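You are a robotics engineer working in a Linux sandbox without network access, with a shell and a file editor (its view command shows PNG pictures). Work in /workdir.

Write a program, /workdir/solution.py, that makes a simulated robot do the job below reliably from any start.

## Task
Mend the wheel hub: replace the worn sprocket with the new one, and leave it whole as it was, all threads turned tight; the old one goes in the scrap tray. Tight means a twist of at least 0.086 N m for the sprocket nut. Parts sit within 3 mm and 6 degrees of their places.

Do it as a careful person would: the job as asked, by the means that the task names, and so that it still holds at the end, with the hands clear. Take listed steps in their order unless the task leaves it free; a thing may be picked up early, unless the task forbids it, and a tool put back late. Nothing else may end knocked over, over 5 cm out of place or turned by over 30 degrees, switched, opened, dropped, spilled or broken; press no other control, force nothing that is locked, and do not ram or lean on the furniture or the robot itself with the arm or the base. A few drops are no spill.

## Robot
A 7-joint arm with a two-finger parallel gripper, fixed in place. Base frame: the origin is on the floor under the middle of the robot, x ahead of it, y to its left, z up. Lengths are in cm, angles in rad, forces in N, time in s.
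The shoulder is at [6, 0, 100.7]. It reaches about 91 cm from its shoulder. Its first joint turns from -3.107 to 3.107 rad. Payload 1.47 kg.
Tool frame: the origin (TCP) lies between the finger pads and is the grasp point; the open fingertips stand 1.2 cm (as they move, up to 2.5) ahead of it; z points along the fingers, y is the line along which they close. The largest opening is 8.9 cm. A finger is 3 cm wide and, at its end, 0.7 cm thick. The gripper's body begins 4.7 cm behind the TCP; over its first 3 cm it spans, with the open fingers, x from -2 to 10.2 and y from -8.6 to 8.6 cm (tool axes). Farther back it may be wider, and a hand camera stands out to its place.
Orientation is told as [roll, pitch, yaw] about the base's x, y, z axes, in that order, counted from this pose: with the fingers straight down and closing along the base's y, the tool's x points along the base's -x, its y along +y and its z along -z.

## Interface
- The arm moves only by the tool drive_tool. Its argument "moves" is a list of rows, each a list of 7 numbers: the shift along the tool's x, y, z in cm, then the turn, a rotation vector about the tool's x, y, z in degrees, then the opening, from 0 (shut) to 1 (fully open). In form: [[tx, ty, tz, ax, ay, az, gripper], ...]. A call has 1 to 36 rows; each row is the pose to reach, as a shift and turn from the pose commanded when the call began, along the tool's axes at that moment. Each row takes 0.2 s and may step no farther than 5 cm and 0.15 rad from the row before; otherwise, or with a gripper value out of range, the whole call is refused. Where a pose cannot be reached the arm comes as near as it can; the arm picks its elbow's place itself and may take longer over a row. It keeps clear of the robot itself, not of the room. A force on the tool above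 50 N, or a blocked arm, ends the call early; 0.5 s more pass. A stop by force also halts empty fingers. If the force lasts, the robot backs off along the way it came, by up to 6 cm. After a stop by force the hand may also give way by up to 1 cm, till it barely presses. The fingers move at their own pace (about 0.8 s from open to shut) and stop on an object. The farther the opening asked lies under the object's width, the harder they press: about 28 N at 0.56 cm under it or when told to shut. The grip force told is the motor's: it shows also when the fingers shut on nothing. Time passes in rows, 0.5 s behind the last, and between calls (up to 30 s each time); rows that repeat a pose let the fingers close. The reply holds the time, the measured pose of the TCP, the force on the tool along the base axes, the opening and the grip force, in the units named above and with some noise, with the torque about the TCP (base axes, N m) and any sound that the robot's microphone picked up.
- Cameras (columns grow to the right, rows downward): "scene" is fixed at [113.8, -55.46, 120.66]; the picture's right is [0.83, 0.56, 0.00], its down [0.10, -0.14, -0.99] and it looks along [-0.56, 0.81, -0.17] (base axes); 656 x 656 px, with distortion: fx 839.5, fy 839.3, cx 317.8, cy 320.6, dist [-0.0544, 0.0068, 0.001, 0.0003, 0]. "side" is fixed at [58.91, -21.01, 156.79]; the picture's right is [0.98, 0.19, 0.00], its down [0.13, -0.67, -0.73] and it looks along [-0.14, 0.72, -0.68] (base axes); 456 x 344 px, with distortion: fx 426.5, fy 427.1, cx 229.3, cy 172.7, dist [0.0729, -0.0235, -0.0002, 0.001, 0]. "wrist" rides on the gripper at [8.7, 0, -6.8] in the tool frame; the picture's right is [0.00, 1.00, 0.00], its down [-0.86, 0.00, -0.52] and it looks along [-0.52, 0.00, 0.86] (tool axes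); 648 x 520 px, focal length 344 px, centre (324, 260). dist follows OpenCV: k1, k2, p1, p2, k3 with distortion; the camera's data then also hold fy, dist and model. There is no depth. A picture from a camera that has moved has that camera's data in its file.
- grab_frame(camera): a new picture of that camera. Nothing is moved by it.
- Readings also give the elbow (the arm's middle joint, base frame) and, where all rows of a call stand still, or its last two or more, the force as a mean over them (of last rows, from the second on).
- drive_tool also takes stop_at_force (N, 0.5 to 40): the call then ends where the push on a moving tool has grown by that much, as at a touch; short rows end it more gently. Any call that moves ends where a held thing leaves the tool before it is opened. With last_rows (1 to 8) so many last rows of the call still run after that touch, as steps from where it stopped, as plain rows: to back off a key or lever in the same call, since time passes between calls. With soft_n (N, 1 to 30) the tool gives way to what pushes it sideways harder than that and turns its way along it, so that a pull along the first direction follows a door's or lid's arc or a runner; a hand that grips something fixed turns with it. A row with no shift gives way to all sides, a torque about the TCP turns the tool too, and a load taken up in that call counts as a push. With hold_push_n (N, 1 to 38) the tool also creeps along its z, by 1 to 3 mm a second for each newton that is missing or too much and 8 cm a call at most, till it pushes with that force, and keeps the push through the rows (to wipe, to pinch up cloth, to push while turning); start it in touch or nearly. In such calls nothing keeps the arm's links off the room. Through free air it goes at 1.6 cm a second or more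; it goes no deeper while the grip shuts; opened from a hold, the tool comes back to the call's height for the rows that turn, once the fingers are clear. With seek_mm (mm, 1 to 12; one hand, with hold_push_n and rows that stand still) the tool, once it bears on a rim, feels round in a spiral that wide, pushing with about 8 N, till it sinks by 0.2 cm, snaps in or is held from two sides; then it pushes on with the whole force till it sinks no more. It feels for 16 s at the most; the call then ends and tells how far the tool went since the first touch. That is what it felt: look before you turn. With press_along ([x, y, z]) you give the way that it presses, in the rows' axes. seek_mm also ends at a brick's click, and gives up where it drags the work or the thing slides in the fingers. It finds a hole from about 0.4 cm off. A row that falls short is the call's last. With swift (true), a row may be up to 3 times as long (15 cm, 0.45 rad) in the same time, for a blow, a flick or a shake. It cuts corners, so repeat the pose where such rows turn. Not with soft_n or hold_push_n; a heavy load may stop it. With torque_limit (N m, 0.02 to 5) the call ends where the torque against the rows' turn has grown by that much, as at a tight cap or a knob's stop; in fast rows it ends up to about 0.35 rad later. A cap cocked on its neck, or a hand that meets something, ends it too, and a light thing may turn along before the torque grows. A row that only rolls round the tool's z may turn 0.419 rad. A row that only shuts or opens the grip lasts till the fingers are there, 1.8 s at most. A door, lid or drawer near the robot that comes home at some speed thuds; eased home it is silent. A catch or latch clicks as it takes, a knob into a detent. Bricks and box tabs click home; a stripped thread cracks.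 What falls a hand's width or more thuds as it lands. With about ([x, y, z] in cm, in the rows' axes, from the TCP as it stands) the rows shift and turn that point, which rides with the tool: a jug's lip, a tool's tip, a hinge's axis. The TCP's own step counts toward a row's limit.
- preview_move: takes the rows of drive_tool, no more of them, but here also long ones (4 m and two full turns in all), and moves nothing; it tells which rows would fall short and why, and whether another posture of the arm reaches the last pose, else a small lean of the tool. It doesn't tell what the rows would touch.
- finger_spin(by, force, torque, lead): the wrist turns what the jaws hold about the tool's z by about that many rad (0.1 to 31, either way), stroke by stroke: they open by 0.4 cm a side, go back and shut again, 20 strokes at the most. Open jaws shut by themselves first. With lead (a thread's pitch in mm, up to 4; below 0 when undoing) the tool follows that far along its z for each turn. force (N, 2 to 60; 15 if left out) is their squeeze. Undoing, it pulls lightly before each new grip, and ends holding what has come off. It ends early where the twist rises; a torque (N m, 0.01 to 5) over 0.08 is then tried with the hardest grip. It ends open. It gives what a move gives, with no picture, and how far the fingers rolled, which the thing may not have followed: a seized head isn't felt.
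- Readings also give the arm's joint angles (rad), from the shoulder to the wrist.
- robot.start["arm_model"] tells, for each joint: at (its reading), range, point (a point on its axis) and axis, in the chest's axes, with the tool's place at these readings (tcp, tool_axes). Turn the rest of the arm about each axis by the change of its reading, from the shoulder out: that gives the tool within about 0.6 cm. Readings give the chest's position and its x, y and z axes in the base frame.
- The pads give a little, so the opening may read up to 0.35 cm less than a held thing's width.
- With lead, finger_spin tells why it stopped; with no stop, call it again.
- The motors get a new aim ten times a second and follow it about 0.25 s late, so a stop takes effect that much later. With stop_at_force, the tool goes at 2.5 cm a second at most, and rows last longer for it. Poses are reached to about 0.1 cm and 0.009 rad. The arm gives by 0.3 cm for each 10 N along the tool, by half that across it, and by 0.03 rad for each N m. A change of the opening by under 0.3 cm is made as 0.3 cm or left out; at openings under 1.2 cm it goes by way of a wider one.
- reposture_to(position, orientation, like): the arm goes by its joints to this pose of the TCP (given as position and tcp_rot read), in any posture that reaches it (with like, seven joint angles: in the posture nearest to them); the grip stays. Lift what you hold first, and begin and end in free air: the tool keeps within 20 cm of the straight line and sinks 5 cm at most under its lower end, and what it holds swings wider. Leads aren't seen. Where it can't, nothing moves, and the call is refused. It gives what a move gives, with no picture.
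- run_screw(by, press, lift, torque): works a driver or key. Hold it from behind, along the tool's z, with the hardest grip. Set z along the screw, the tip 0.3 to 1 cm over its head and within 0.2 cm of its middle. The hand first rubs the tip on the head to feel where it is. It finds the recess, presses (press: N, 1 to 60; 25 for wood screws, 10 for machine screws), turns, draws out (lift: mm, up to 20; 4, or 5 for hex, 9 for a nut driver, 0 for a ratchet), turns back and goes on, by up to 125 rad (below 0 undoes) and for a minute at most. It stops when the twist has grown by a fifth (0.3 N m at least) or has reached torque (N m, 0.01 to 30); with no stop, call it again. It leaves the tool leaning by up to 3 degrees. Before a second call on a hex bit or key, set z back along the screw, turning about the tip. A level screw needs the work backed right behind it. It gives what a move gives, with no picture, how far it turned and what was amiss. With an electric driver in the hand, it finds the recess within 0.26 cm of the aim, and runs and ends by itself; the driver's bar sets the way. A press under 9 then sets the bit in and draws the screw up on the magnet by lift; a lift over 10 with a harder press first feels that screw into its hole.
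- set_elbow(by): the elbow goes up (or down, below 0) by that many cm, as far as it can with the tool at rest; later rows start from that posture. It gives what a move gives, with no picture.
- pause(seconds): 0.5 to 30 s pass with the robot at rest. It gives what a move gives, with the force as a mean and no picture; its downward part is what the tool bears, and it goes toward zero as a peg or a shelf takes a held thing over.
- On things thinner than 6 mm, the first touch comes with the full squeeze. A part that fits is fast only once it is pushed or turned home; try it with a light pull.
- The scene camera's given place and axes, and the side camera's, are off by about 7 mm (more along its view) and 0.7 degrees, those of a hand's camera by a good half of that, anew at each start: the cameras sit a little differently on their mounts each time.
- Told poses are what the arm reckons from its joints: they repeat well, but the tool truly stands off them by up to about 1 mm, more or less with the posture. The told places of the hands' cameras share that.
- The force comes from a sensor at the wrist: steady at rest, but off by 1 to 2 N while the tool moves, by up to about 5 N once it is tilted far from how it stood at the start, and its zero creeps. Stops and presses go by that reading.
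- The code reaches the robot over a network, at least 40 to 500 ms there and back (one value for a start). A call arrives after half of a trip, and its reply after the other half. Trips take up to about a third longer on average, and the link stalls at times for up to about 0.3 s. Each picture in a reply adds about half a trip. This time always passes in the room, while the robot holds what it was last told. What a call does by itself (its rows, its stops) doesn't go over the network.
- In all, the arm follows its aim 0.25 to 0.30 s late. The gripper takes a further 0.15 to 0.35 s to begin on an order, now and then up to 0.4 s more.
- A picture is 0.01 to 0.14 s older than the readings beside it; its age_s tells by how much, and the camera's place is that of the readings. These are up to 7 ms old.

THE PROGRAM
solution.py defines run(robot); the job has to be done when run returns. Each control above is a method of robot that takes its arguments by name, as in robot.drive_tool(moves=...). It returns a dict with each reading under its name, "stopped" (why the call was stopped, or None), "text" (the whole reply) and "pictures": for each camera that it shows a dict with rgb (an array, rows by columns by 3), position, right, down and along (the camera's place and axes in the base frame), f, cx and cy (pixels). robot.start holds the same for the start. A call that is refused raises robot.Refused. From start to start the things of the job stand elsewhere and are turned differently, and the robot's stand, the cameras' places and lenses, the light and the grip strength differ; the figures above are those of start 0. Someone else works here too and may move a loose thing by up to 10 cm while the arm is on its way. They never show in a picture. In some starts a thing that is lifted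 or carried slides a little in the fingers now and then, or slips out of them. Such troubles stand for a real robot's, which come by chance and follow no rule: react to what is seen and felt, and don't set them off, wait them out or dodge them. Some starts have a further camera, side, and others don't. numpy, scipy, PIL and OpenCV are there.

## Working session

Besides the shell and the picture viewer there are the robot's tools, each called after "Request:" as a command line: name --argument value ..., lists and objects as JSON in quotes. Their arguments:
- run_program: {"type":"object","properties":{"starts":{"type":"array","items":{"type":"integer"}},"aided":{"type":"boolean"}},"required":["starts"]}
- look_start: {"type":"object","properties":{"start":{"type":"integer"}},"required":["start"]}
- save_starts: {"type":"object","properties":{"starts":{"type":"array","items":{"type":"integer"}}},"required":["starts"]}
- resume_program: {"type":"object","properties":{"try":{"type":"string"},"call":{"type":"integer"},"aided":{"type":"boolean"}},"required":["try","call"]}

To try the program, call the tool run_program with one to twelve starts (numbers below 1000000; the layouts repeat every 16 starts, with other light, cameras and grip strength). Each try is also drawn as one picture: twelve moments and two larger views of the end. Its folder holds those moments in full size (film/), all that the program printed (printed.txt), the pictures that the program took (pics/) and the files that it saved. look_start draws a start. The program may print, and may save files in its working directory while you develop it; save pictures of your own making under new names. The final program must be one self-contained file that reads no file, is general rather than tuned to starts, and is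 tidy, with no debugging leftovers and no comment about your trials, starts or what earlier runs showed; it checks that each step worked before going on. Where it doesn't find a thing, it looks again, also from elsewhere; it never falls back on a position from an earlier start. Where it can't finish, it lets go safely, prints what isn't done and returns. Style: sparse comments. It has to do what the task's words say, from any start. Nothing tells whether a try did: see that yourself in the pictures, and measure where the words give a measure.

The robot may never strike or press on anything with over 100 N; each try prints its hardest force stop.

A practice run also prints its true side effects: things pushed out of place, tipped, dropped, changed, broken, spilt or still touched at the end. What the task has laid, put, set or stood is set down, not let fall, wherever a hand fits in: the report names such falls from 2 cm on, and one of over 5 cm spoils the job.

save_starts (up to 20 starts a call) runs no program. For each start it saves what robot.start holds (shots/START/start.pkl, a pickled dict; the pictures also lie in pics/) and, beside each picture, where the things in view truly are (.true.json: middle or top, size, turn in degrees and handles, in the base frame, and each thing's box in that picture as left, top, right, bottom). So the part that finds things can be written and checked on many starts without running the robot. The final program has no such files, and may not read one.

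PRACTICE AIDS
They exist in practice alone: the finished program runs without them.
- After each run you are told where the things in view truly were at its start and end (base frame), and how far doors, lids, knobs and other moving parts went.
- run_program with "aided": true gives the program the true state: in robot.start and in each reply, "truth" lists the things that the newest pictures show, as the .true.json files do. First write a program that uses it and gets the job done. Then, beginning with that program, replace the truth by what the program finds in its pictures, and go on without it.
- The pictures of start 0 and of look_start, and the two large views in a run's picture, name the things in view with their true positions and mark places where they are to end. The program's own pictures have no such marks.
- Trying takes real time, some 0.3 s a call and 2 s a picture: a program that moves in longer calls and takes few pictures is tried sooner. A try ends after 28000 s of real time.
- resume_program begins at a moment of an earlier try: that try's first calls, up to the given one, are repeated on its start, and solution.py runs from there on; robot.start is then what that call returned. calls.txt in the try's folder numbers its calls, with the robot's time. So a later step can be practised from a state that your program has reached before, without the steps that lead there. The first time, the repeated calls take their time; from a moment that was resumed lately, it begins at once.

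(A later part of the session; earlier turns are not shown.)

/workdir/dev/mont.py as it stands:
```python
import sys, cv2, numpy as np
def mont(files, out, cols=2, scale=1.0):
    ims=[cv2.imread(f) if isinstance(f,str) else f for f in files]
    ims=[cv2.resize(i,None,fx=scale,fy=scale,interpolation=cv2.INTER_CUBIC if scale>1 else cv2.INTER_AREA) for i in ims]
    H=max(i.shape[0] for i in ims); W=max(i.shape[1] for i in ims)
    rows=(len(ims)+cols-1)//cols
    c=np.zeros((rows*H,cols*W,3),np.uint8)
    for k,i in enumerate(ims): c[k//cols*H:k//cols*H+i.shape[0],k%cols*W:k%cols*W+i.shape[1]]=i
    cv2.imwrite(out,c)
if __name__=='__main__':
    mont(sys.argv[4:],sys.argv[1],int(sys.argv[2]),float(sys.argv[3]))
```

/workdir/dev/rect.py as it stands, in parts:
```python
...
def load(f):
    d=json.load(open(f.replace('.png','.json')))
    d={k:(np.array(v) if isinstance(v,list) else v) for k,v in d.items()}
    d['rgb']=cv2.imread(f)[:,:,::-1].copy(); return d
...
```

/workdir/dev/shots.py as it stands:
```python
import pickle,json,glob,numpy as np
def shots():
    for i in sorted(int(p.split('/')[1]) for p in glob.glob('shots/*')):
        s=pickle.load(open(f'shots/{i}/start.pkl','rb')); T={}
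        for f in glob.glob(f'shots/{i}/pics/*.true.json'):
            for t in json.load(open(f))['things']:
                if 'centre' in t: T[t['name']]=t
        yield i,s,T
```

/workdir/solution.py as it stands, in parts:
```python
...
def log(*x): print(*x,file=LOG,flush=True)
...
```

```bash
cd /workdir; cat runs/011_start14/log.txt | cut -c1-330 | tail -75; ls runs/011_start14 runs/011_start14/film
```

```text
ins        t=899.1 p=[47.0, -15.51, 90.36] r=[0.004, 0.0, 3.138] F=[0.1, 0.0, -4.0] T=[0.02, 0.03, 0.03] w=8.23 g=28.4 j7=-0.344 {'stopped in row 21': "the force on the tool changed by as much as was asked; the commanded pose now lies on the row's line, as far along as the tool got"} stopped in row 21: the force on the tool chan
seek       t=909.9 p=[46.97, -15.52, 90.28] r=[-0.001, -0.004, -3.133] F=[0.49, 0.01, 2.97] T=[-0.08, -0.04, 0.03] w=8.23 g=28.5 j7=-0.361 {'the tool went since the first touch': [-0.04, 0.0, -0.04], 'stopped in row 3': 'it sank and bears again, or is held from two sides; the commanded pose is now the measured one'} stopped in r
    ('worn sprocket', [47.0, -15.5, 89.5], -90.0, 0)
go         t=912.2 p=[47.0, -15.52, 90.28] r=[-0.001, -0.004, -3.135] F=[0.22, 0.01, -0.09] T=[0.01, 0.0, 0.01] w=8.88 g=0.1 j7=-0.361 {} 
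go         t=914.5 p=[46.98, -15.47, 96.34] r=[-0.001, -0.004, -3.135] F=[0.4, 0.3, 0.4] T=[-0.05, 0.03, 0.0] w=8.88 g=0.1 j7=-0.337 {} 
go         t=916.9 p=[42.1, -31.97, 95.96] r=[0.003, 0.0, -2.618] F=[0.4, 0.3, 0.4] T=[-0.06, 0.03, 0.01] w=2.71 g=0.1 j7=-1.274 {} 
go         t=918.4 p=[41.99, -31.88, 84.94] r=[-0.003, 0.0, -2.618] F=[0.1, 0.3, 0.6] T=[-0.05, -0.03, 0.01] w=2.71 g=0.0 j7=-1.368 {} 
fine       t=919.5 p=[42.13, -32.01, 82.7] r=[0.0, -0.002, -2.616] F=[0.4, 0.2, 0.7] T=[-0.04, 0.03, 0.01] w=2.71 g=0.1 j7=-1.396 {} 
fine       t=920.5 p=[42.05, -31.9, 82.69] r=[0.001, 0.0, -2.616] F=[0.4, 0.3, 0.4] T=[-0.04, 0.03, 0.01] w=2.71 g=0.2 j7=-1.395 {} 
fine       t=921.6 p=[42.06, -31.9, 82.68] r=[0.001, 0.0, -2.616] F=[0.5, 0.3, 0.3] T=[-0.04, 0.04, 0.01] w=2.71 g=0.1 j7=-1.395 {} 
fine       t=922.7 p=[42.13, -31.97, 82.79] r=[0.001, 0.0, -2.625] F=[0.1, 0.6, 0.6] T=[-0.09, -0.02, 0.01] w=2.71 g=0.0 j7=-1.386 {} 
grip       t=925.8 p=[42.13, -31.97, 82.79] r=[0.001, 0.0, -2.625] F=[0.11, 0.3, 0.48] T=[-0.04, -0.01, 0.01] w=1.31 g=28.4 j7=-1.386 {} 
    ('sprocket nut', [42.2, -31.9, 80.5], -60.0, 0)
go         t=927.7 p=[41.97, -31.99, 95.03] r=[0.001, -0.002, -2.625] F=[0.2, 0.2, 0.4] T=[-0.04, 0.0, 0.01] w=1.31 g=27.6 j7=-1.271 {} 
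go         t=929.3 p=[44.06, -18.4, 94.97] r=[0.0, 0.0, -2.625] F=[0.3, 0.2, 0.3] T=[-0.03, 0.02, 0.0] w=1.31 g=28.1 j7=-0.915 {} 
wall 1798242319.5501838
fine       t=930.4 p=[44.1, -18.42, 93.95] r=[0.0, 0.0, -2.618] F=[0.2, 0.4, 0.4] T=[-0.05, -0.01, 0.01] w=1.31 g=28.3 j7=-0.925 {} 
nut[0, 0]  t=932.6 p=[44.07, -18.43, 93.34] r=[0.0, -0.002, -2.618] F=[0.1, -0.3, 0.5] T=[-0.02, 0.02, 0.01] w=1.31 g=27.7 j7=-0.929 {'stopped in row 8': "the force on the tool changed by as much as was asked; the commanded pose now lies on the row's line, as far along as the tool got"} stopped in row 8: the force on the tool ch
seek       t=934.9 p=[44.06, -18.44, 93.34] r=[0.0, 0.005, -2.618] F=[-1.05, 0.06, 7.27] T=[0.0, 0.02, 0.01] w=1.31 g=27.8 j7=-0.934 {} 
    ('sprocket nut', [44.1, -18.4, 91.1], -60.0, 0)
up         t=936.8 p=[44.07, -18.44, 93.34] r=[0.0, 0.004, -2.618] F=[0.6, -0.3, 0.5] T=[-0.02, -0.01, 0.01] w=1.31 g=28.0 j7=-0.934 {'stopped in row 5': "the force on the tool changed by as much as was asked; the commanded pose now lies on the row's line, as far along as the tool got"} stopped in row 5: the force on the tool ch
wall 1798242333.0357053
fine       t=937.9 p=[44.12, -18.35, 93.94] r=[-0.002, 0.004, -2.616] F=[0.1, 0.3, 0.4] T=[-0.03, -0.02, 0.01] w=1.31 g=28.0 j7=-0.93 {} 
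fine       t=939.0 p=[44.22, -18.46, 93.84] r=[0.0, -0.005, -2.616] F=[0.0, 0.2, 0.4] T=[-0.02, -0.03, 0.01] w=1.31 g=27.7 j7=-0.925 {} 
fine       t=940.0 p=[44.3, -18.37, 93.95] r=[0.0, -0.005, -2.616] F=[0.0, 0.2, 0.5] T=[-0.02, -0.03, 0.0] w=1.31 g=27.9 j7=-0.923 {} 
fine       t=941.1 p=[44.13, -18.4, 93.83] r=[0.0, 0.004, -2.625] F=[0.1, 0.2, 0.3] T=[-0.02, -0.01, 0.01] w=1.31 g=27.9 j7=-0.923 {} 
nut[0.1, 0] t=943.4 p=[44.14, -18.42, 93.36] r=[-0.002, 0.003, -2.621] F=[0.1, 0.1, 0.6] T=[-0.03, -0.01, 0.03] w=1.31 g=28.3 j7=-0.93 {'stopped in row 7': "the force on the tool changed by as much as was asked; the commanded pose now lies on the row's line, as far along as the tool got"} stopped in row 7: the force on the tool 
seek       t=945.7 p=[44.12, -18.42, 93.35] r=[0.003, 0.009, -2.621] F=[-0.96, 0.57, 7.4] T=[-0.02, 0.02, 0.02] w=1.29 g=28.2 j7=-0.93 {} 
    ('sprocket nut', [44.1, -18.4, 91.1], -60.0, 0)
up         t=947.7 p=[44.12, -18.42, 93.35] r=[0.002, 0.007, -2.621] F=[0.5, -0.1, 0.4] T=[-0.03, -0.07, 0.02] w=1.29 g=28.0 j7=-0.93 {'stopped in row 5': "the force on the tool changed by as much as was asked; the commanded pose now lies on the row's line, as far along as the tool got"} stopped in row 5: the force on the tool c
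wall 1798242354.1049488
fine       t=948.8 p=[44.04, -18.31, 93.88] r=[0.004, -0.002, -2.62] F=[0.1, 0.2, 0.4] T=[-0.02, -0.02, 0.01] w=1.29 g=28.1 j7=-0.918 {} 
fine       t=949.8 p=[44.16, -18.31, 93.93] r=[-0.002, 0.003, -2.615] F=[0.3, 0.1, 0.4] T=[-0.02, 0.02, 0.01] w=1.29 g=27.9 j7=-0.93 {} 
fine       t=950.9 p=[44.15, -18.3, 93.95] r=[-0.002, 0.003, -2.615] F=[0.2, 0.1, 0.3] T=[-0.02, 0.0, 0.01] w=1.29 g=27.9 j7=-0.93 {} 
fine       t=952.0 p=[44.01, -18.27, 93.85] r=[0.0, -0.005, -2.623] F=[0.3, 0.1, 0.1] T=[-0.02, 0.0, 0.01] w=1.29 g=27.7 j7=-0.915 {} 
nut[0, 0.1] t=953.9 p=[44.11, -18.41, 93.41] r=[0.003, -0.003, -2.623] F=[3.1, -2.3, -2.1] T=[-0.09, -0.1, 0.0] w=1.29 g=27.9 j7=-0.918 {'stopped in row 6': "the force on the tool changed by as much as was asked; the commanded pose now lies on the row's line, as far along as the tool got"} stopped in row 6: the force on the tool
seek       t=956.2 p=[44.11, -18.42, 93.4] r=[0.0, 0.0, -2.623] F=[-0.72, -0.24, 7.55] T=[-0.07, -0.02, 0.02] w=1.29 g=28.0 j7=-0.925 {} 
    ('sprocket nut', [44.1, -18.4, 91.1], -60.0, 0)
up         t=957.9 p=[44.11, -18.42, 93.4] r=[-0.002, -0.002, -2.623] F=[0.9, -0.4, 0.5] T=[-0.02, 0.0, 0.0] w=1.31 g=27.4 j7=-0.925 {'stopped in row 4': "the force on the tool changed by as much as was asked; the commanded pose now lies on the row's line, as far along as the tool got"} stopped in row 4: the force on the tool ch
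wall 1798242373.7744093
fine       t=959.0 p=[44.36, -18.36, 93.93] r=[-0.002, 0.0, -2.615] F=[0.0, 0.4, 0.3] T=[-0.04, -0.03, 0.01] w=1.31 g=27.9 j7=-0.93 {} 
fine       t=960.1 p=[44.27, -18.44, 93.91] r=[-0.002, -0.002, -2.623] F=[0.2, 0.2, 0.3] T=[-0.03, 0.0, 0.02] w=1.31 g=28.0 j7=-0.923 {} 
fine       t=961.1 p=[44.28, -18.43, 93.92] r=[0.009, 0.0, -2.614] F=[-0.1, 0.3, 0.3] T=[-0.05, -0.05, 0.02] w=1.31 g=27.5 j7=-0.925 {} 
nut[0.2, 0] t=962.9 p=[44.23, -18.35, 93.43] r=[0.007, 0.0, -2.614] F=[-0.2, 0.4, 0.3] T=[0.0, -0.01, 0.02] w=1.29 g=28.2 j7=-0.927 {'stopped in row 5': "the force on the tool changed by as much as was asked; the commanded pose now lies on the row's line, as far along as the tool got"} stopped in row 5: the force on the tool cha
seek       t=965.1 p=[44.22, -18.36, 93.42] r=[0.005, 0.005, -2.616] F=[-1.11, 0.57, 6.84] T=[-0.01, -0.01, 0.01] w=1.29 g=28.2 j7=-0.93 {} 
    ('sprocket nut', [44.1, -18.4, 91.1], -60.0, 0)
up         t=966.8 p=[44.22, -18.36, 93.42] r=[0.003, 0.003, -2.616] F=[0.3, 0.0, 0.3] T=[-0.02, -0.02, 0.02] w=1.29 g=28.3 j7=-0.93 {'stopped in row 4': "the force on the tool changed by as much as was asked; the commanded pose now lies on the row's line, as far along as the tool got"} stopped in row 4: the force on the tool ch
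wall 1798242391.328668
fine       t=967.9 p=[44.08, -18.2, 93.93] r=[0.005, 0.003, -2.615] F=[-0.1, -0.1, 0.3] T=[0.0, -0.05, 0.01] w=1.29 g=27.9 j7=-0.923 {} 
nut[0, 0.2] t=969.6 p=[44.18, -18.39, 93.49] r=[0.005, 0.003, -2.618] F=[3.2, -2.5, -1.7] T=[-0.06, -0.09, 0.02] w=1.29 g=27.5 j7=-0.925 {'stopped in row 5': "the force on the tool changed by as much as was asked; the commanded pose now lies on the row's line, as far along as the tool got"} stopped in row 5: the force on the too
seek       t=971.9 p=[44.2, -18.4, 93.48] r=[0.0, -0.002, -2.62] F=[-0.77, -0.06, 7.74] T=[-0.04, 0.0, 0.01] w=1.29 g=28.1 j7=-0.925 {} 
    ('sprocket nut', [44.1, -18.4, 91.1], -60.0, 0)
up         t=974.0 p=[44.2, -18.39, 93.48] r=[-0.002, -0.004, -2.62] F=[0.8, -0.1, 0.7] T=[-0.04, 0.01, 0.0] w=1.29 g=28.1 j7=-0.925 {'stopped in row 4': "the force on the tool changed by as much as was asked; the commanded pose now lies on the row's line, as far along as the tool got"} stopped in row 4: the force on the tool ch
wall 1798242406.567199
fine       t=975.1 p=[44.34, -18.39, 93.87] r=[0.0, -0.004, -2.618] F=[0.8, 0.3, -0.1] T=[-0.05, 0.06, 0.02] w=1.29 g=28.2 j7=-0.925 {} 
fine       t=976.2 p=[44.28, -18.4, 93.92] r=[0.0, 0.009, -2.62] F=[0.2, 0.1, 0.3] T=[-0.02, 0.01, 0.01] w=1.29 g=28.2 j7=-0.932 {} 
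nut[0.2, 0] t=978.1 p=[44.24, -18.36, 93.48] r=[0.0, 0.007, -2.62] F=[-0.1, 0.2, 0.2] T=[-0.03, -0.04, 0.0] w=1.31 g=28.3 j7=-0.932 {'stopped in row 6': "the force on the tool changed by as much as was asked; the commanded pose now lies on the row's line, as far along as the tool got"} stopped in row 6: the force on the tool cha
seek       t=995.4 p=[44.31, -18.29, 93.21] r=[0.007, 0.004, -2.62] F=[-0.5, -0.2, 8.07] T=[-0.01, -0.01, 0.01] w=1.29 g=27.6 j7=-0.923 {'the tool went since the first touch': [0.1, 0.07, -0.26]} 
    ('sprocket nut', [44.1, -18.4, 91.1], -60.0, 0)
up         t=997.2 p=[44.32, -18.29, 93.21] r=[0.005, 0.0, -2.618] F=[0.4, -0.4, 0.3] T=[0.06, -0.03, 0.02] w=1.29 g=27.3 j7=-0.923 {'stopped in row 5': "the force on the tool changed by as much as was asked; the commanded pose now lies on the row's line, as far along as the tool got"} stopped in row 5: the force on the tool cha
wall 1798242454.4184182
fine       t=998.3 p=[44.08, -18.1, 93.95] r=[0.0, 0.0, -2.618] F=[0.3, -0.1, 0.3] T=[0.0, 0.0, 0.01] w=1.29 g=28.3 j7=-0.92 {} 
nut[0, 0.3] t=1000.7 p=[44.11, -18.09, 93.41] r=[0.0, 0.0, -2.618] F=[-0.1, 0.1, 0.8] T=[-0.01, -0.03, 0.02] w=1.29 g=27.7 j7=-0.922 {'stopped in row 9': "the force on the tool changed by as much as was asked; the commanded pose now lies on the row's line, as far along as the tool got"} stopped in row 9: the force on the tool ch
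seek       t=1008.5 p=[44.35, -18.31, 93.22] r=[0.0, -0.007, -2.625] F=[0.93, -2.25, 7.99] T=[-0.08, 0.0, 0.02] w=1.29 g=28.1 j7=-0.916 {'the tool went since the first touch': [0.05, -0.04, -0.18], 'stopped in row 3': 'it sank and bears again, or is held from two sides; the commanded pose is now the measured one'} stopped in row
    ('sprocket nut', [44.1, -18.4, 91.1], -60.0, 0)
up         t=1009.9 p=[44.36, -18.31, 93.25] r=[0.0, -0.005, -2.625] F=[0.3, 0.3, 0.1] T=[-0.05, 0.0, 0.01] w=1.29 g=28.0 j7=-0.916 {'stopped in row 3': "the force on the tool changed by as much as was asked; the commanded pose now lies on the row's line, as far along as the tool got"} stopped in row 3: the force on the tool cha
wall 1798242481.3011107
fine       t=1011.0 p=[44.15, -18.37, 93.88] r=[-0.002, 0.004, -2.618] F=[0.2, 0.0, 0.1] T=[0.01, 0.0, 0.01] w=1.29 g=28.1 j7=-0.932 {} 
fine       t=1012.1 p=[44.08, -18.44, 93.86] r=[0.0, -0.005, -2.616] F=[0.1, 0.0, -0.1] T=[0.0, -0.02, 0.01] w=1.29 g=28.1 j7=-0.927 {} 
fine       t=1013.2 p=[44.17, -18.39, 93.96] r=[-0.002, 0.003, -2.618] F=[0.0, 0.0, 0.1] T=[-0.01, -0.03, 0.02] w=1.29 g=27.7 j7=-0.932 {} 
fine       t=1014.2 p=[44.04, -18.38, 93.86] r=[0.0, 0.003, -2.618] F=[0.2, 0.2, 0.2] T=[-0.02, -0.01, 0.01] w=1.29 g=27.5 j7=-0.932 {} 
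nut[0, 0]  t=1016.6 p=[44.1, -18.4, 93.37] r=[0.0, -0.005, -2.616] F=[0.1, 0.0, 0.8] T=[0.01, 0.01, 0.02] w=1.29 g=27.7 j7=-0.927 {'stopped in row 9': "the force on the tool changed by as much as was asked; the commanded pose now lies on the row's line, as far along as the tool got"} stopped in row 9: the force on the tool chang
seek       t=1023.7 p=[44.24, -18.37, 93.22] r=[-0.002, -0.009, -2.622] F=[-0.61, 1.82, 8.13] T=[0.02, -0.04, 0.04] w=1.29 g=28.0 j7=-0.922 {'the tool went since the first touch': [0.02, 0.0, -0.06], 'stopped in row 3': 'it sank and bears again, or is held from two sides; the commanded pose is now the measured one'} stopped in r
    ('sprocket nut', [44.1, -18.4, 91.1], -60.0, 0)
up         t=1025.2 p=[44.25, -18.37, 93.24] r=[0.0, -0.009, -2.622] F=[0.0, 0.2, 0.3] T=[-0.03, -0.03, 0.02] w=1.31 g=27.8 j7=-0.922 {'stopped in row 3': "the force on the tool changed by as much as was asked; the commanded pose now lies on the row's line, as far along as the tool got"} stopped in row 3: the force on the tool c
runs/011_start14:
calls.txt
film
film.png
log.pkl
log.txt
pics
printed.txt
solution.py

runs/011_start14/film:
00_829s.png
01_829s.png
02_873s.png
03_873s.png
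04_919s.png
05_919s.png
06_968s.png
07_968s.png
08_1024s.png
09_1024s.png
10_1025s.png
11_1025s.png
```

```bash
cd /workdir; python3 dev/mont.py pics/a.png 3 0.8 start0/pics/000_scene.png start0/pics/000_wrist.png start0/pics/000_side.png; cat runs/007_start14/log.txt | cut -c1-260 | head -60
```

```text
repost     t=4.0 p=[46.98, -15.49, 107.5] r=[-0.002, -0.005, -3.14] F=[0.0, 0.2, -0.3] T=[-0.03, 0.0, 0.0] w=8.88 g=0.1 j7=-0.368 {} 
go         t=6.1 p=[49.96, -18.43, 95.27] r=[0.003, 0.007, -3.14] F=[0.28, -0.19, -0.27] T=[0.0, -0.01, 0.0] w=2.69 g=0.0 j7=-0.398 {} 
fine       t=7.2 p=[49.92, -18.44, 92.78] r=[-0.003, 0.002, -3.14] F=[0.0, 0.2, 0.0] T=[-0.03, 0.0, 0.0] w=2.69 g=0.1 j7=-0.401 {} 
fine       t=8.3 p=[49.91, -18.39, 92.67] r=[0.004, -0.005, 3.135] F=[-0.2, -0.1, -0.2] T=[0.02, -0.02, 0.0] w=2.69 g=0.0 j7=-0.384 {} 
grip0      t=10.8 p=[49.85, -18.43, 92.68] r=[0.005, -0.005, 3.133] F=[0.22, -2.26, -0.06] T=[-0.03, -0.05, 0.0] w=1.31 g=28.0 j7=-0.382 {} 
    {'name': 'sprocket nut', 'centre': [49.9, -18.4, 90.3], 'size': [1.7, 1.7, 1.0], 'yaw': -90.0, 'tilt': 0, 'foot_top_z': [89.8, 90.8]}
go         t=13.1 p=[49.9, -18.36, 92.68] r=[0.005, -0.005, 3.133] F=[-0.27, -0.62, 0.11] T=[0.03, -0.01, 0.01] w=2.65 g=0.0 j7=-0.38 {} 
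fine       t=14.4 p=[49.85, -18.39, 92.65] r=[0.001, 0.0, -2.958] F=[-0.1, 0.1, 0.0] T=[0.0, 0.0, 0.0] w=2.65 g=0.0 j7=-0.579 {} 
fine       t=15.5 p=[49.94, -18.48, 92.75] r=[0.0, 0.0, -2.967] F=[-0.2, 0.0, -0.1] T=[0.01, -0.04, 0.0] w=2.65 g=0.0 j7=-0.571 {} 
fine       t=16.5 p=[49.93, -18.33, 92.73] r=[0.0, 0.0, -2.967] F=[0.0, -0.3, -0.1] T=[0.04, -0.01, 0.0] w=2.65 g=0.1 j7=-0.569 {} 
fine       t=17.6 p=[49.83, -18.42, 92.65] r=[0.0, 0.0, -2.967] F=[-0.1, -0.1, 0.1] T=[0.0, -0.02, 0.01] w=2.65 g=0.0 j7=-0.571 {} 
grip10     t=20.3 p=[49.85, -18.47, 92.66] r=[0.002, 0.002, -2.978] F=[0.57, -1.72, -0.01] T=[-0.03, 0.01, 0.0] w=1.31 g=28.0 j7=-0.56 {} 
    {'name': 'sprocket nut', 'centre': [49.9, -18.4, 90.3], 'size': [1.7, 1.7, 1.0], 'yaw': -81.0, 'tilt': 0, 'foot_top_z': [89.8, 90.9]}
go         t=22.6 p=[49.86, -18.42, 92.63] r=[-0.002, -0.001, -2.971] F=[-0.05, -0.49, 0.06] T=[0.04, -0.02, 0.0] w=2.65 g=0.1 j7=-0.567 {} 
fine       t=23.8 p=[49.88, -18.39, 92.75] r=[0.0, 0.0, -2.794] F=[0.1, 0.2, 0.2] T=[-0.02, 0.01, 0.0] w=2.65 g=0.0 j7=-0.744 {} 
grip20     t=26.5 p=[49.91, -18.43, 92.74] r=[0.0, 0.0, -2.794] F=[0.85, -1.3, -0.03] T=[0.02, -0.07, 0.01] w=1.31 g=28.0 j7=-0.744 {} 
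    {'name': 'sprocket nut', 'centre': [49.9, -18.4, 90.3], 'size': [1.7, 1.7, 1.0], 'yaw': -69.0, 'tilt': 0, 'foot_top_z': [89.8, 90.9]}
go         t=28.8 p=[49.9, -18.39, 92.72] r=[0.0, 0.0, -2.794] F=[-0.01, -0.4, 0.0] T=[0.02, -0.02, 0.01] w=2.65 g=0.0 j7=-0.744 {} 
fine       t=30.1 p=[49.9, -18.38, 92.72] r=[0.0, 0.0, -2.622] F=[0.0, 0.1, -0.2] T=[-0.02, 0.0, 0.01] w=2.65 g=0.0 j7=-0.915 {} 
grip30     t=32.7 p=[49.92, -18.42, 92.7] r=[0.002, 0.0, -2.622] F=[0.62, -1.3, -0.02] T=[0.03, -0.03, 0.01] w=1.31 g=27.5 j7=-0.915 {} 
    {'name': 'sprocket nut', 'centre': [49.9, -18.4, 90.3], 'size': [1.7, 1.7, 1.0], 'yaw': -59.0, 'tilt': 0, 'foot_top_z': [89.8, 90.9]}
go         t=35.3 p=[49.92, -18.42, 92.69] r=[0.002, 0.0, -2.622] F=[-0.02, -0.52, 0.01] T=[0.06, -0.06, 0.0] w=2.65 g=0.1 j7=-0.915 {} 
fine       t=36.5 p=[49.92, -18.41, 92.69] r=[0.002, 0.0, -2.349] F=[0.0, -0.4, 0.0] T=[0.07, 0.01, 0.0] w=2.65 g=0.2 j7=-1.187 {} 
grip45     t=39.0 p=[49.93, -18.43, 92.69] r=[0.002, 0.0, -2.349] F=[0.49, -0.57, 0.02] T=[0.03, -0.03, -0.02] w=1.45 g=28.0 j7=-1.185 {} 
    {'name': 'sprocket nut', 'centre': [49.9, -18.4, 90.3], 'size': [1.7, 1.7, 1.0], 'yaw': -43.0, 'tilt': 0, 'foot_top_z': [89.8, 90.9]}
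go         t=41.3 p=[49.88, -18.33, 92.69] r=[-0.007, 0.0, -2.349] F=[0.16, -0.3, -0.08] T=[0.05, 0.0, 0.0] w=2.65 g=0.0 j7=-1.19 {} 
go         t=42.6 p=[49.88, -18.45, 98.36] r=[-0.002, 0.002, -2.349] F=[0.0, -0.1, 0.1] T=[0.02, 0.0, 0.01] w=2.65 g=0.0 j7=-1.194 {} 
go         t=43.9 p=[49.85, -18.4, 95.28] r=[-0.002, 0.002, -2.622] F=[0.0, -0.2, 0.3] T=[0.02, 0.0, 0.01] w=2.65 g=0.1 j7=-0.92 {} 
fine       t=44.9 p=[49.91, -18.39, 92.53] r=[-0.003, 0.002, -2.62] F=[0.0, -0.3, 0.1] T=[0.05, -0.01, 0.0] w=2.65 g=0.1 j7=-0.92 {} 
spin       t=119.9 p=[49.9, -18.46, 92.92] r=[0.004, 0.009, -0.878] F=[-0.13, -0.03, 0.04] T=[0.04, -0.02, 0.01] w=2.23 g=0.1 j7=-2.674 {'fingers rolled': -17.453, 'strokes': 7} 
spin       t=192.8 p=[49.88, -18.42, 93.16] r=[-0.004, 0.026, -0.878] F=[0.04, 0.01, -0.07] T=[-0.02, 0.01, -0.01] w=2.12 g=0.1 j7=-2.677 {'fingers rolled': -15.708, 'strokes': 6} 
spin       t=223.1 p=[50.0, -18.49, 93.83] r=[-0.004, 0.021, -0.874] F=[0.3, 0.0, -0.1] T=[0.0, 0.03, -0.01] w=1.31 g=27.8 j7=-2.677 {'fingers rolled': -6.283, 'strokes': 3} it has come off its thread and is still held
go         t=224.2 p=[50.0, -18.53, 95.29] r=[-0.004, 0.021, -0.874] F=[-0.1, 0.0, -0.3] T=[0.0, -0.01, 0.0] w=1.31 g=27.6 j7=-2.676 {} 
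    {'name': 'sprocket nut', 'centre': [49.9, -18.4, 93.1], 'size': [1.7, 1.7, 1.0], 'yaw': 40.0, 'tilt': 2, 'foot_top_z': [92.5, 93.7]}
go         t=227.8 p=[42.03, -31.96, 95.32] r=[-0.001, -0.002, -2.618] F=[0.1, 0.1, 0.1] T=[-0.02, 0.0, -0.01] w=1.31 g=28.1 j7=-1.262 {} 
go         t=229.3 p=[41.98, -32.08, 83.94] r=[0.001, 0.005, -2.616] F=[0.0, 0.2, -0.3] T=[-0.04, -0.01, -0.01] w=1.31 g=27.8 j7=-1.326 {} 
set        t=233.0 p=[42.06, -31.99, 82.74] r=[0.001, 0.005, -2.616] F=[-0.1, 0.1, 0.2] T=[-0.01, -0.02, 0.0] w=1.31 g=27.6 j7=-1.333 {'stopped in row 15': "the force on the tool changed by as much as was asked; the commanded pose now lies on the row's line, a
go         t=235.1 p=[42.06, -31.99, 82.74] r=[0.001, 0.005, -2.616] F=[-0.09, 0.15, -0.06] T=[-0.02, 0.02, 0.01] w=2.65 g=0.1 j7=-1.333 {} 
    {'name': 'sprocket nut', 'centre': [42.1, -31.9, 80.5], 'size': [1.7, 1.7, 1.0], 'yaw': -60.0, 'tilt': 0, 'foot_top_z': [80.0, 81.0]}
go         t=237.2 p=[41.99, -31.97, 85.74] r=[-0.002, 0.003, -2.62] F=[0.1, 0.0, -0.2] T=[0.0, 0.01, 0.0] w=8.88 g=0.0 j7=-1.307 {} 
    {'name': 'sprocket nut', 'centre': [42.1, -31.9, 80.5], 'size': [1.7, 1.7, 1.0], 'yaw': -60.0, 'tilt': 0, 'foot_top_z': [80.0, 81.0]}
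go         t=239.0 p=[42.06, -31.95, 96.03] r=[0.0, 0.003, -2.62] F=[-0.1, 0.0, -0.5] T=[-0.01, -0.04, -0.01] w=8.88 g=0.0 j7=-1.264 {} 
    {'name': 'sprocket nut', 'centre': [44.1, -18.4, 90.3], 'size': [1.7, 1.7, 1.0], 'yaw': -90.0, 'tilt': 0, 'foot_top_z': [89.8, 90.8]}
go         t=241.3 p=[49.93, -12.62, 95.22] r=[0.002, -0.001, -2.618] F=[0.2, 0.2, -0.2] T=[-0.03, 0.02, -0.01] w=2.65 g=0.0 j7=-0.799 {} 
fine       t=242.3 p=[49.88, -12.61, 92.61] r=[0.0, -0.001, -2.618] F=[-0.2, 0.1, 0.0] T=[0.0, -0.03, 0.0] w=2.65 g=0.1 j7=-0.801 {} 
spin       t=316.7 p=[49.91, -12.65, 92.88] r=[-0.005, -0.012, -0.878] F=[-0.24, 0.02, -0.05] T=[0.03, -0.05, -0.01] w=2.39 g=0.1 j7=-2.531 {'fingers rolled': -17.453, 'strokes': 7} 
spin       t=388.8 p=[49.84, -12.61, 93.16] r=[0.003, -0.007, -0.7] F=[-0.08, -0.02, 0.04] T=[0.02, -0.02, -0.01] w=2.39 g=0.2 j7=-2.719 {'fingers rolled': -15.882, 'strokes': 6} 
spin       t=418.8 p=[49.9, -12.71, 93.78] r=[0.002, -0.005, -0.873] F=[-0.1, -0.1, -0.1] T=[0.03, -0.03, -0.01] w=1.47 g=27.7 j7=-2.548 {'fingers rolled': -6.109, 'strokes': 3} it has come off its thread and is still held
go         t=419.8 p=[49.9, -12.74, 95.29] r=[0.002, -0.005, -0.873] F=[0.1, -0.2, -0.2] T=[0.03, 0.0, -0.01] w=1.31 g=28.0 j7=-2.546 {} 
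    {'name': 'sprocket nut', 'centre': [49.9, -12.6, 93.1], 'size': [1.7, 1.7, 1.0], 'yaw': -21.0, 'tilt': 1, 'foot_top_z': [92.6, 93.6]}
go         t=423.5 p=[46.05, -32.03, 95.27] r=[0.002, 0.0, -2.611] F=[-0.3, -0.2, 0.3] T=[0.04, -0.04, 0.0] w=1.31 g=28.1 j7=-1.251 {} 
go         t=425.0 p=[46.04, -31.9, 83.93] r=[0.002, 0.0, -2.619] F=[0.1, -0.1, 0.0] T=[0.02, 0.0, 0.0] w=1.31 g=27.5 j7=-1.299 {} 
set        t=428.8 p=[45.98, -32.0, 82.71] r=[0.002, 0.0, -2.619] F=[-0.2, 0.1, 0.4] T=[0.0, -0.03, 0.0] w=1.31 g=28.2 j7=-1.309 {'stopped in row 16': "the force on the tool changed by as much as was asked; the commanded pose now lies on the row's line, as far
go         t=431.1 p=[45.98, -32.0, 82.71] r=[0.002, 0.0, -2.619] F=[0.01, 0.03, 0.16] T=[-0.01, -0.02, 0.0] w=2.65 g=0.0 j7=-1.309 {} 
    {'name': 'sprocket nut', 'centre': [46.0, -31.9, 80.5], 'size': [1.7, 1.7, 1.0], 'yaw': -121.0, 'tilt': 0, 'foot_top_z': [80.0, 81.0]}
go         t=432.9 p=[46.0, -32.02, 85.74] r=[0.0, 0.0, -2.618] F=[-0.1, 0.1, 0.5] T=[-0.01, -0.04, 0.0] w=8.88 g=0.0 j7=-1.29 {} 
    {'name': 'sprocket nut', 'centre': [46.0, -31.9, 80.5], 'size': [1.7, 1.7, 1.0], 'yaw': -121.0, 'tilt': 0, 'foot_top_z': [80.0, 81.0]}
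go         t=434.6 p=[45.97, -32.07, 95.97] r=[-0.004, 0.0, -2.62] F=[-0.1, 0.0, 0.1] T=[-0.01, -0.04, 0.0] w=8.88 g=0.1 j7=-1.246 {} 
    {'name': 'sprocket nut', 'centre': [44.1, -18.4, 90.3], 'size': [1.7, 1.7, 1.0], 'yaw': -90.0, 'tilt': 0, 'foot_top_z': [89.8, 90.8]}
go         t=436.7 p=[44.14, -12.54, 95.25] r=[0.003, 0.004, -2.62] F=[-0.2, 0.0, 0.2] T=[0.01, -0.06, -0.01] w=2.69 g=0.1 j7=-0.806 {} 
```

View /workdir/pics/a.png

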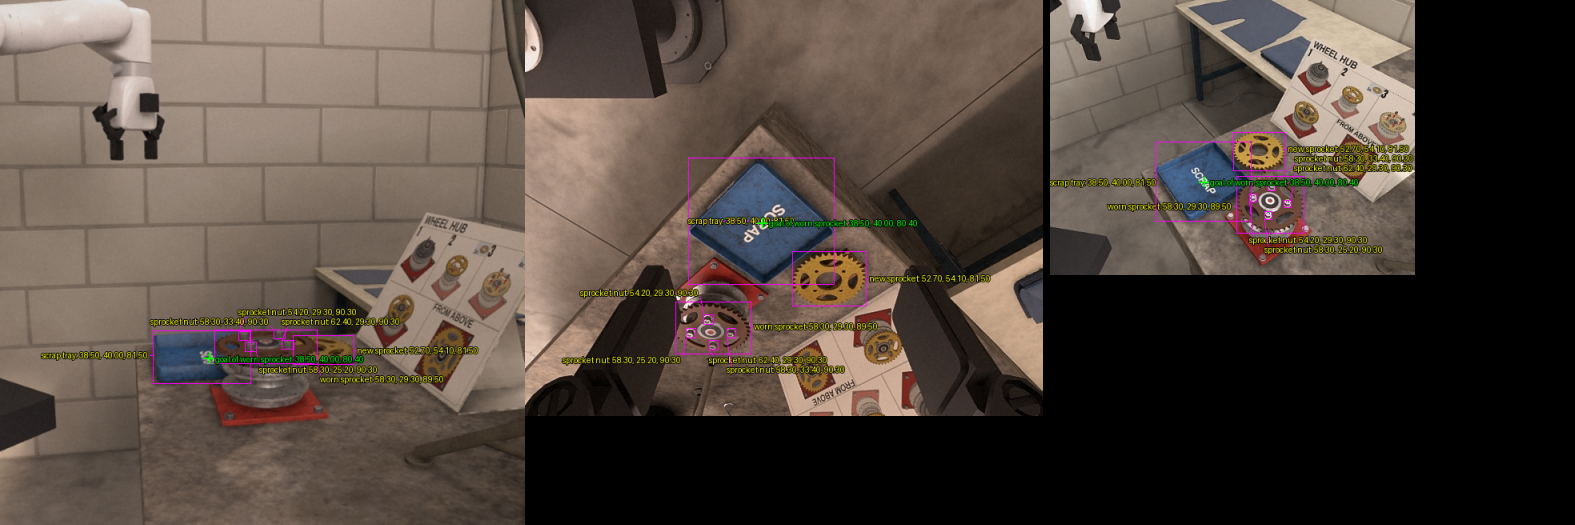

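```bash
cd /workdir; python3 - <<'E'
import sys,pickle,glob; sys.path.insert(0,'dev')
import numpy as np, cv2
from mont import mont
ims=[]
for d in sorted(glob.glob('runs/006_*')):
    L=pickle.load(open(d+'/log.pkl','rb'))
    print(d,[(l[0],l[1]) for l in L])
    ims.append(L[0][2]['pictures']['wrist']['rgb'][:,:,::-1].copy())
mont(ims,'pics/a.png',3,0.9)
from shots import shots
ims=[]
for i,s,T in shots():
    if i in (100,101,102,103,104,105,106,107): ims.append(s['pictures']['scene']['rgb'][:,:,::-1].copy())
mont(ims,'pics/b.png',4,0.7)
E
sed -n '/^def run/,$p' runs/006_start16/solution.py
```

```text
runs/006_start16 [('survey', 'wrist'), ('cal', 'wrist'), ('cal', 'wrist'), ('cal', 'wrist'), ('cal', 'wrist'), ('cal', 'wrist'), ('cal', 'wrist')]
runs/006_start17 [('survey', 'wrist'), ('cal', 'wrist'), ('cal', 'wrist'), ('cal', 'wrist'), ('cal', 'wrist'), ('cal', 'wrist'), ('cal', 'wrist')]
runs/006_start19 [('survey', 'wrist'), ('cal', 'wrist'), ('cal', 'wrist'), ('cal', 'wrist'), ('cal', 'wrist'), ('cal', 'wrist'), ('cal', 'wrist')]
runs/006_start20 [('survey', 'wrist'), ('cal', 'wrist'), ('cal', 'wrist'), ('cal', 'wrist'), ('cal', 'wrist'), ('cal', 'wrist'), ('cal', 'wrist')]
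runs/006_start24 [('survey', 'wrist'), ('cal', 'wrist'), ('cal', 'wrist'), ('cal', 'wrist'), ('cal', 'wrist'), ('cal', 'wrist'), ('cal', 'wrist')]
runs/006_start31 [('survey', 'wrist'), ('cal', 'wrist'), ('cal', 'wrist'), ('cal', 'wrist'), ('cal', 'wrist'), ('cal', 'wrist'), ('cal', 'wrist')]
def run(robot):
    a = Arm(robot)
    tr=robot.start['truth']
    hub = np.array(things(robot.start,'worn sprocket')[0]['centre'])
    az=np.arctan2(hub[1],hub[0]-6); Y=az+np.pi
    repost(a, hub+[0,0,20], Y); a.snap(tag='survey')
    for dy,h,pitch in ((0,9,0),(2.1,9,0),(0,12,0.45),(-2.1,9,0),(-2.1,16,0),(-1,9,0.35)):
        a.go(hub+[0,0,h], down(Y+dy,pitch), hold=2); a.snap(tag='cal'); a.log[-1]+=(a.last,)
    a.go(hub+[0,0,6], down(Y))
    for k in range(3):
        a.take(robot.drive_tool(moves=[[0,0,0,0,0,0,1]]*2),'zero')
    for tgt in ([0,0,6],[2,2,5],[-2,2,5]):
        for k in range(4):
            a.go(hub+tgt, down(Y), tag='fine'); print('ERR',k,np.round(a.p-hub-tgt,3),np.round(Rot.from_matrix(a.R@down(Y).T).as_rotvec(),4))
    for k in range(6):
        p=a.p
        a.take(robot.drive_tool(moves=[[0,0,0.5,0,0,0,1]]*2),'down'); print('DOWN',np.round(a.p-p,3)) if k<3 else None
        if k>=2: break
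    pickle.dump(a.log, open('log.pkl','wb'))
```

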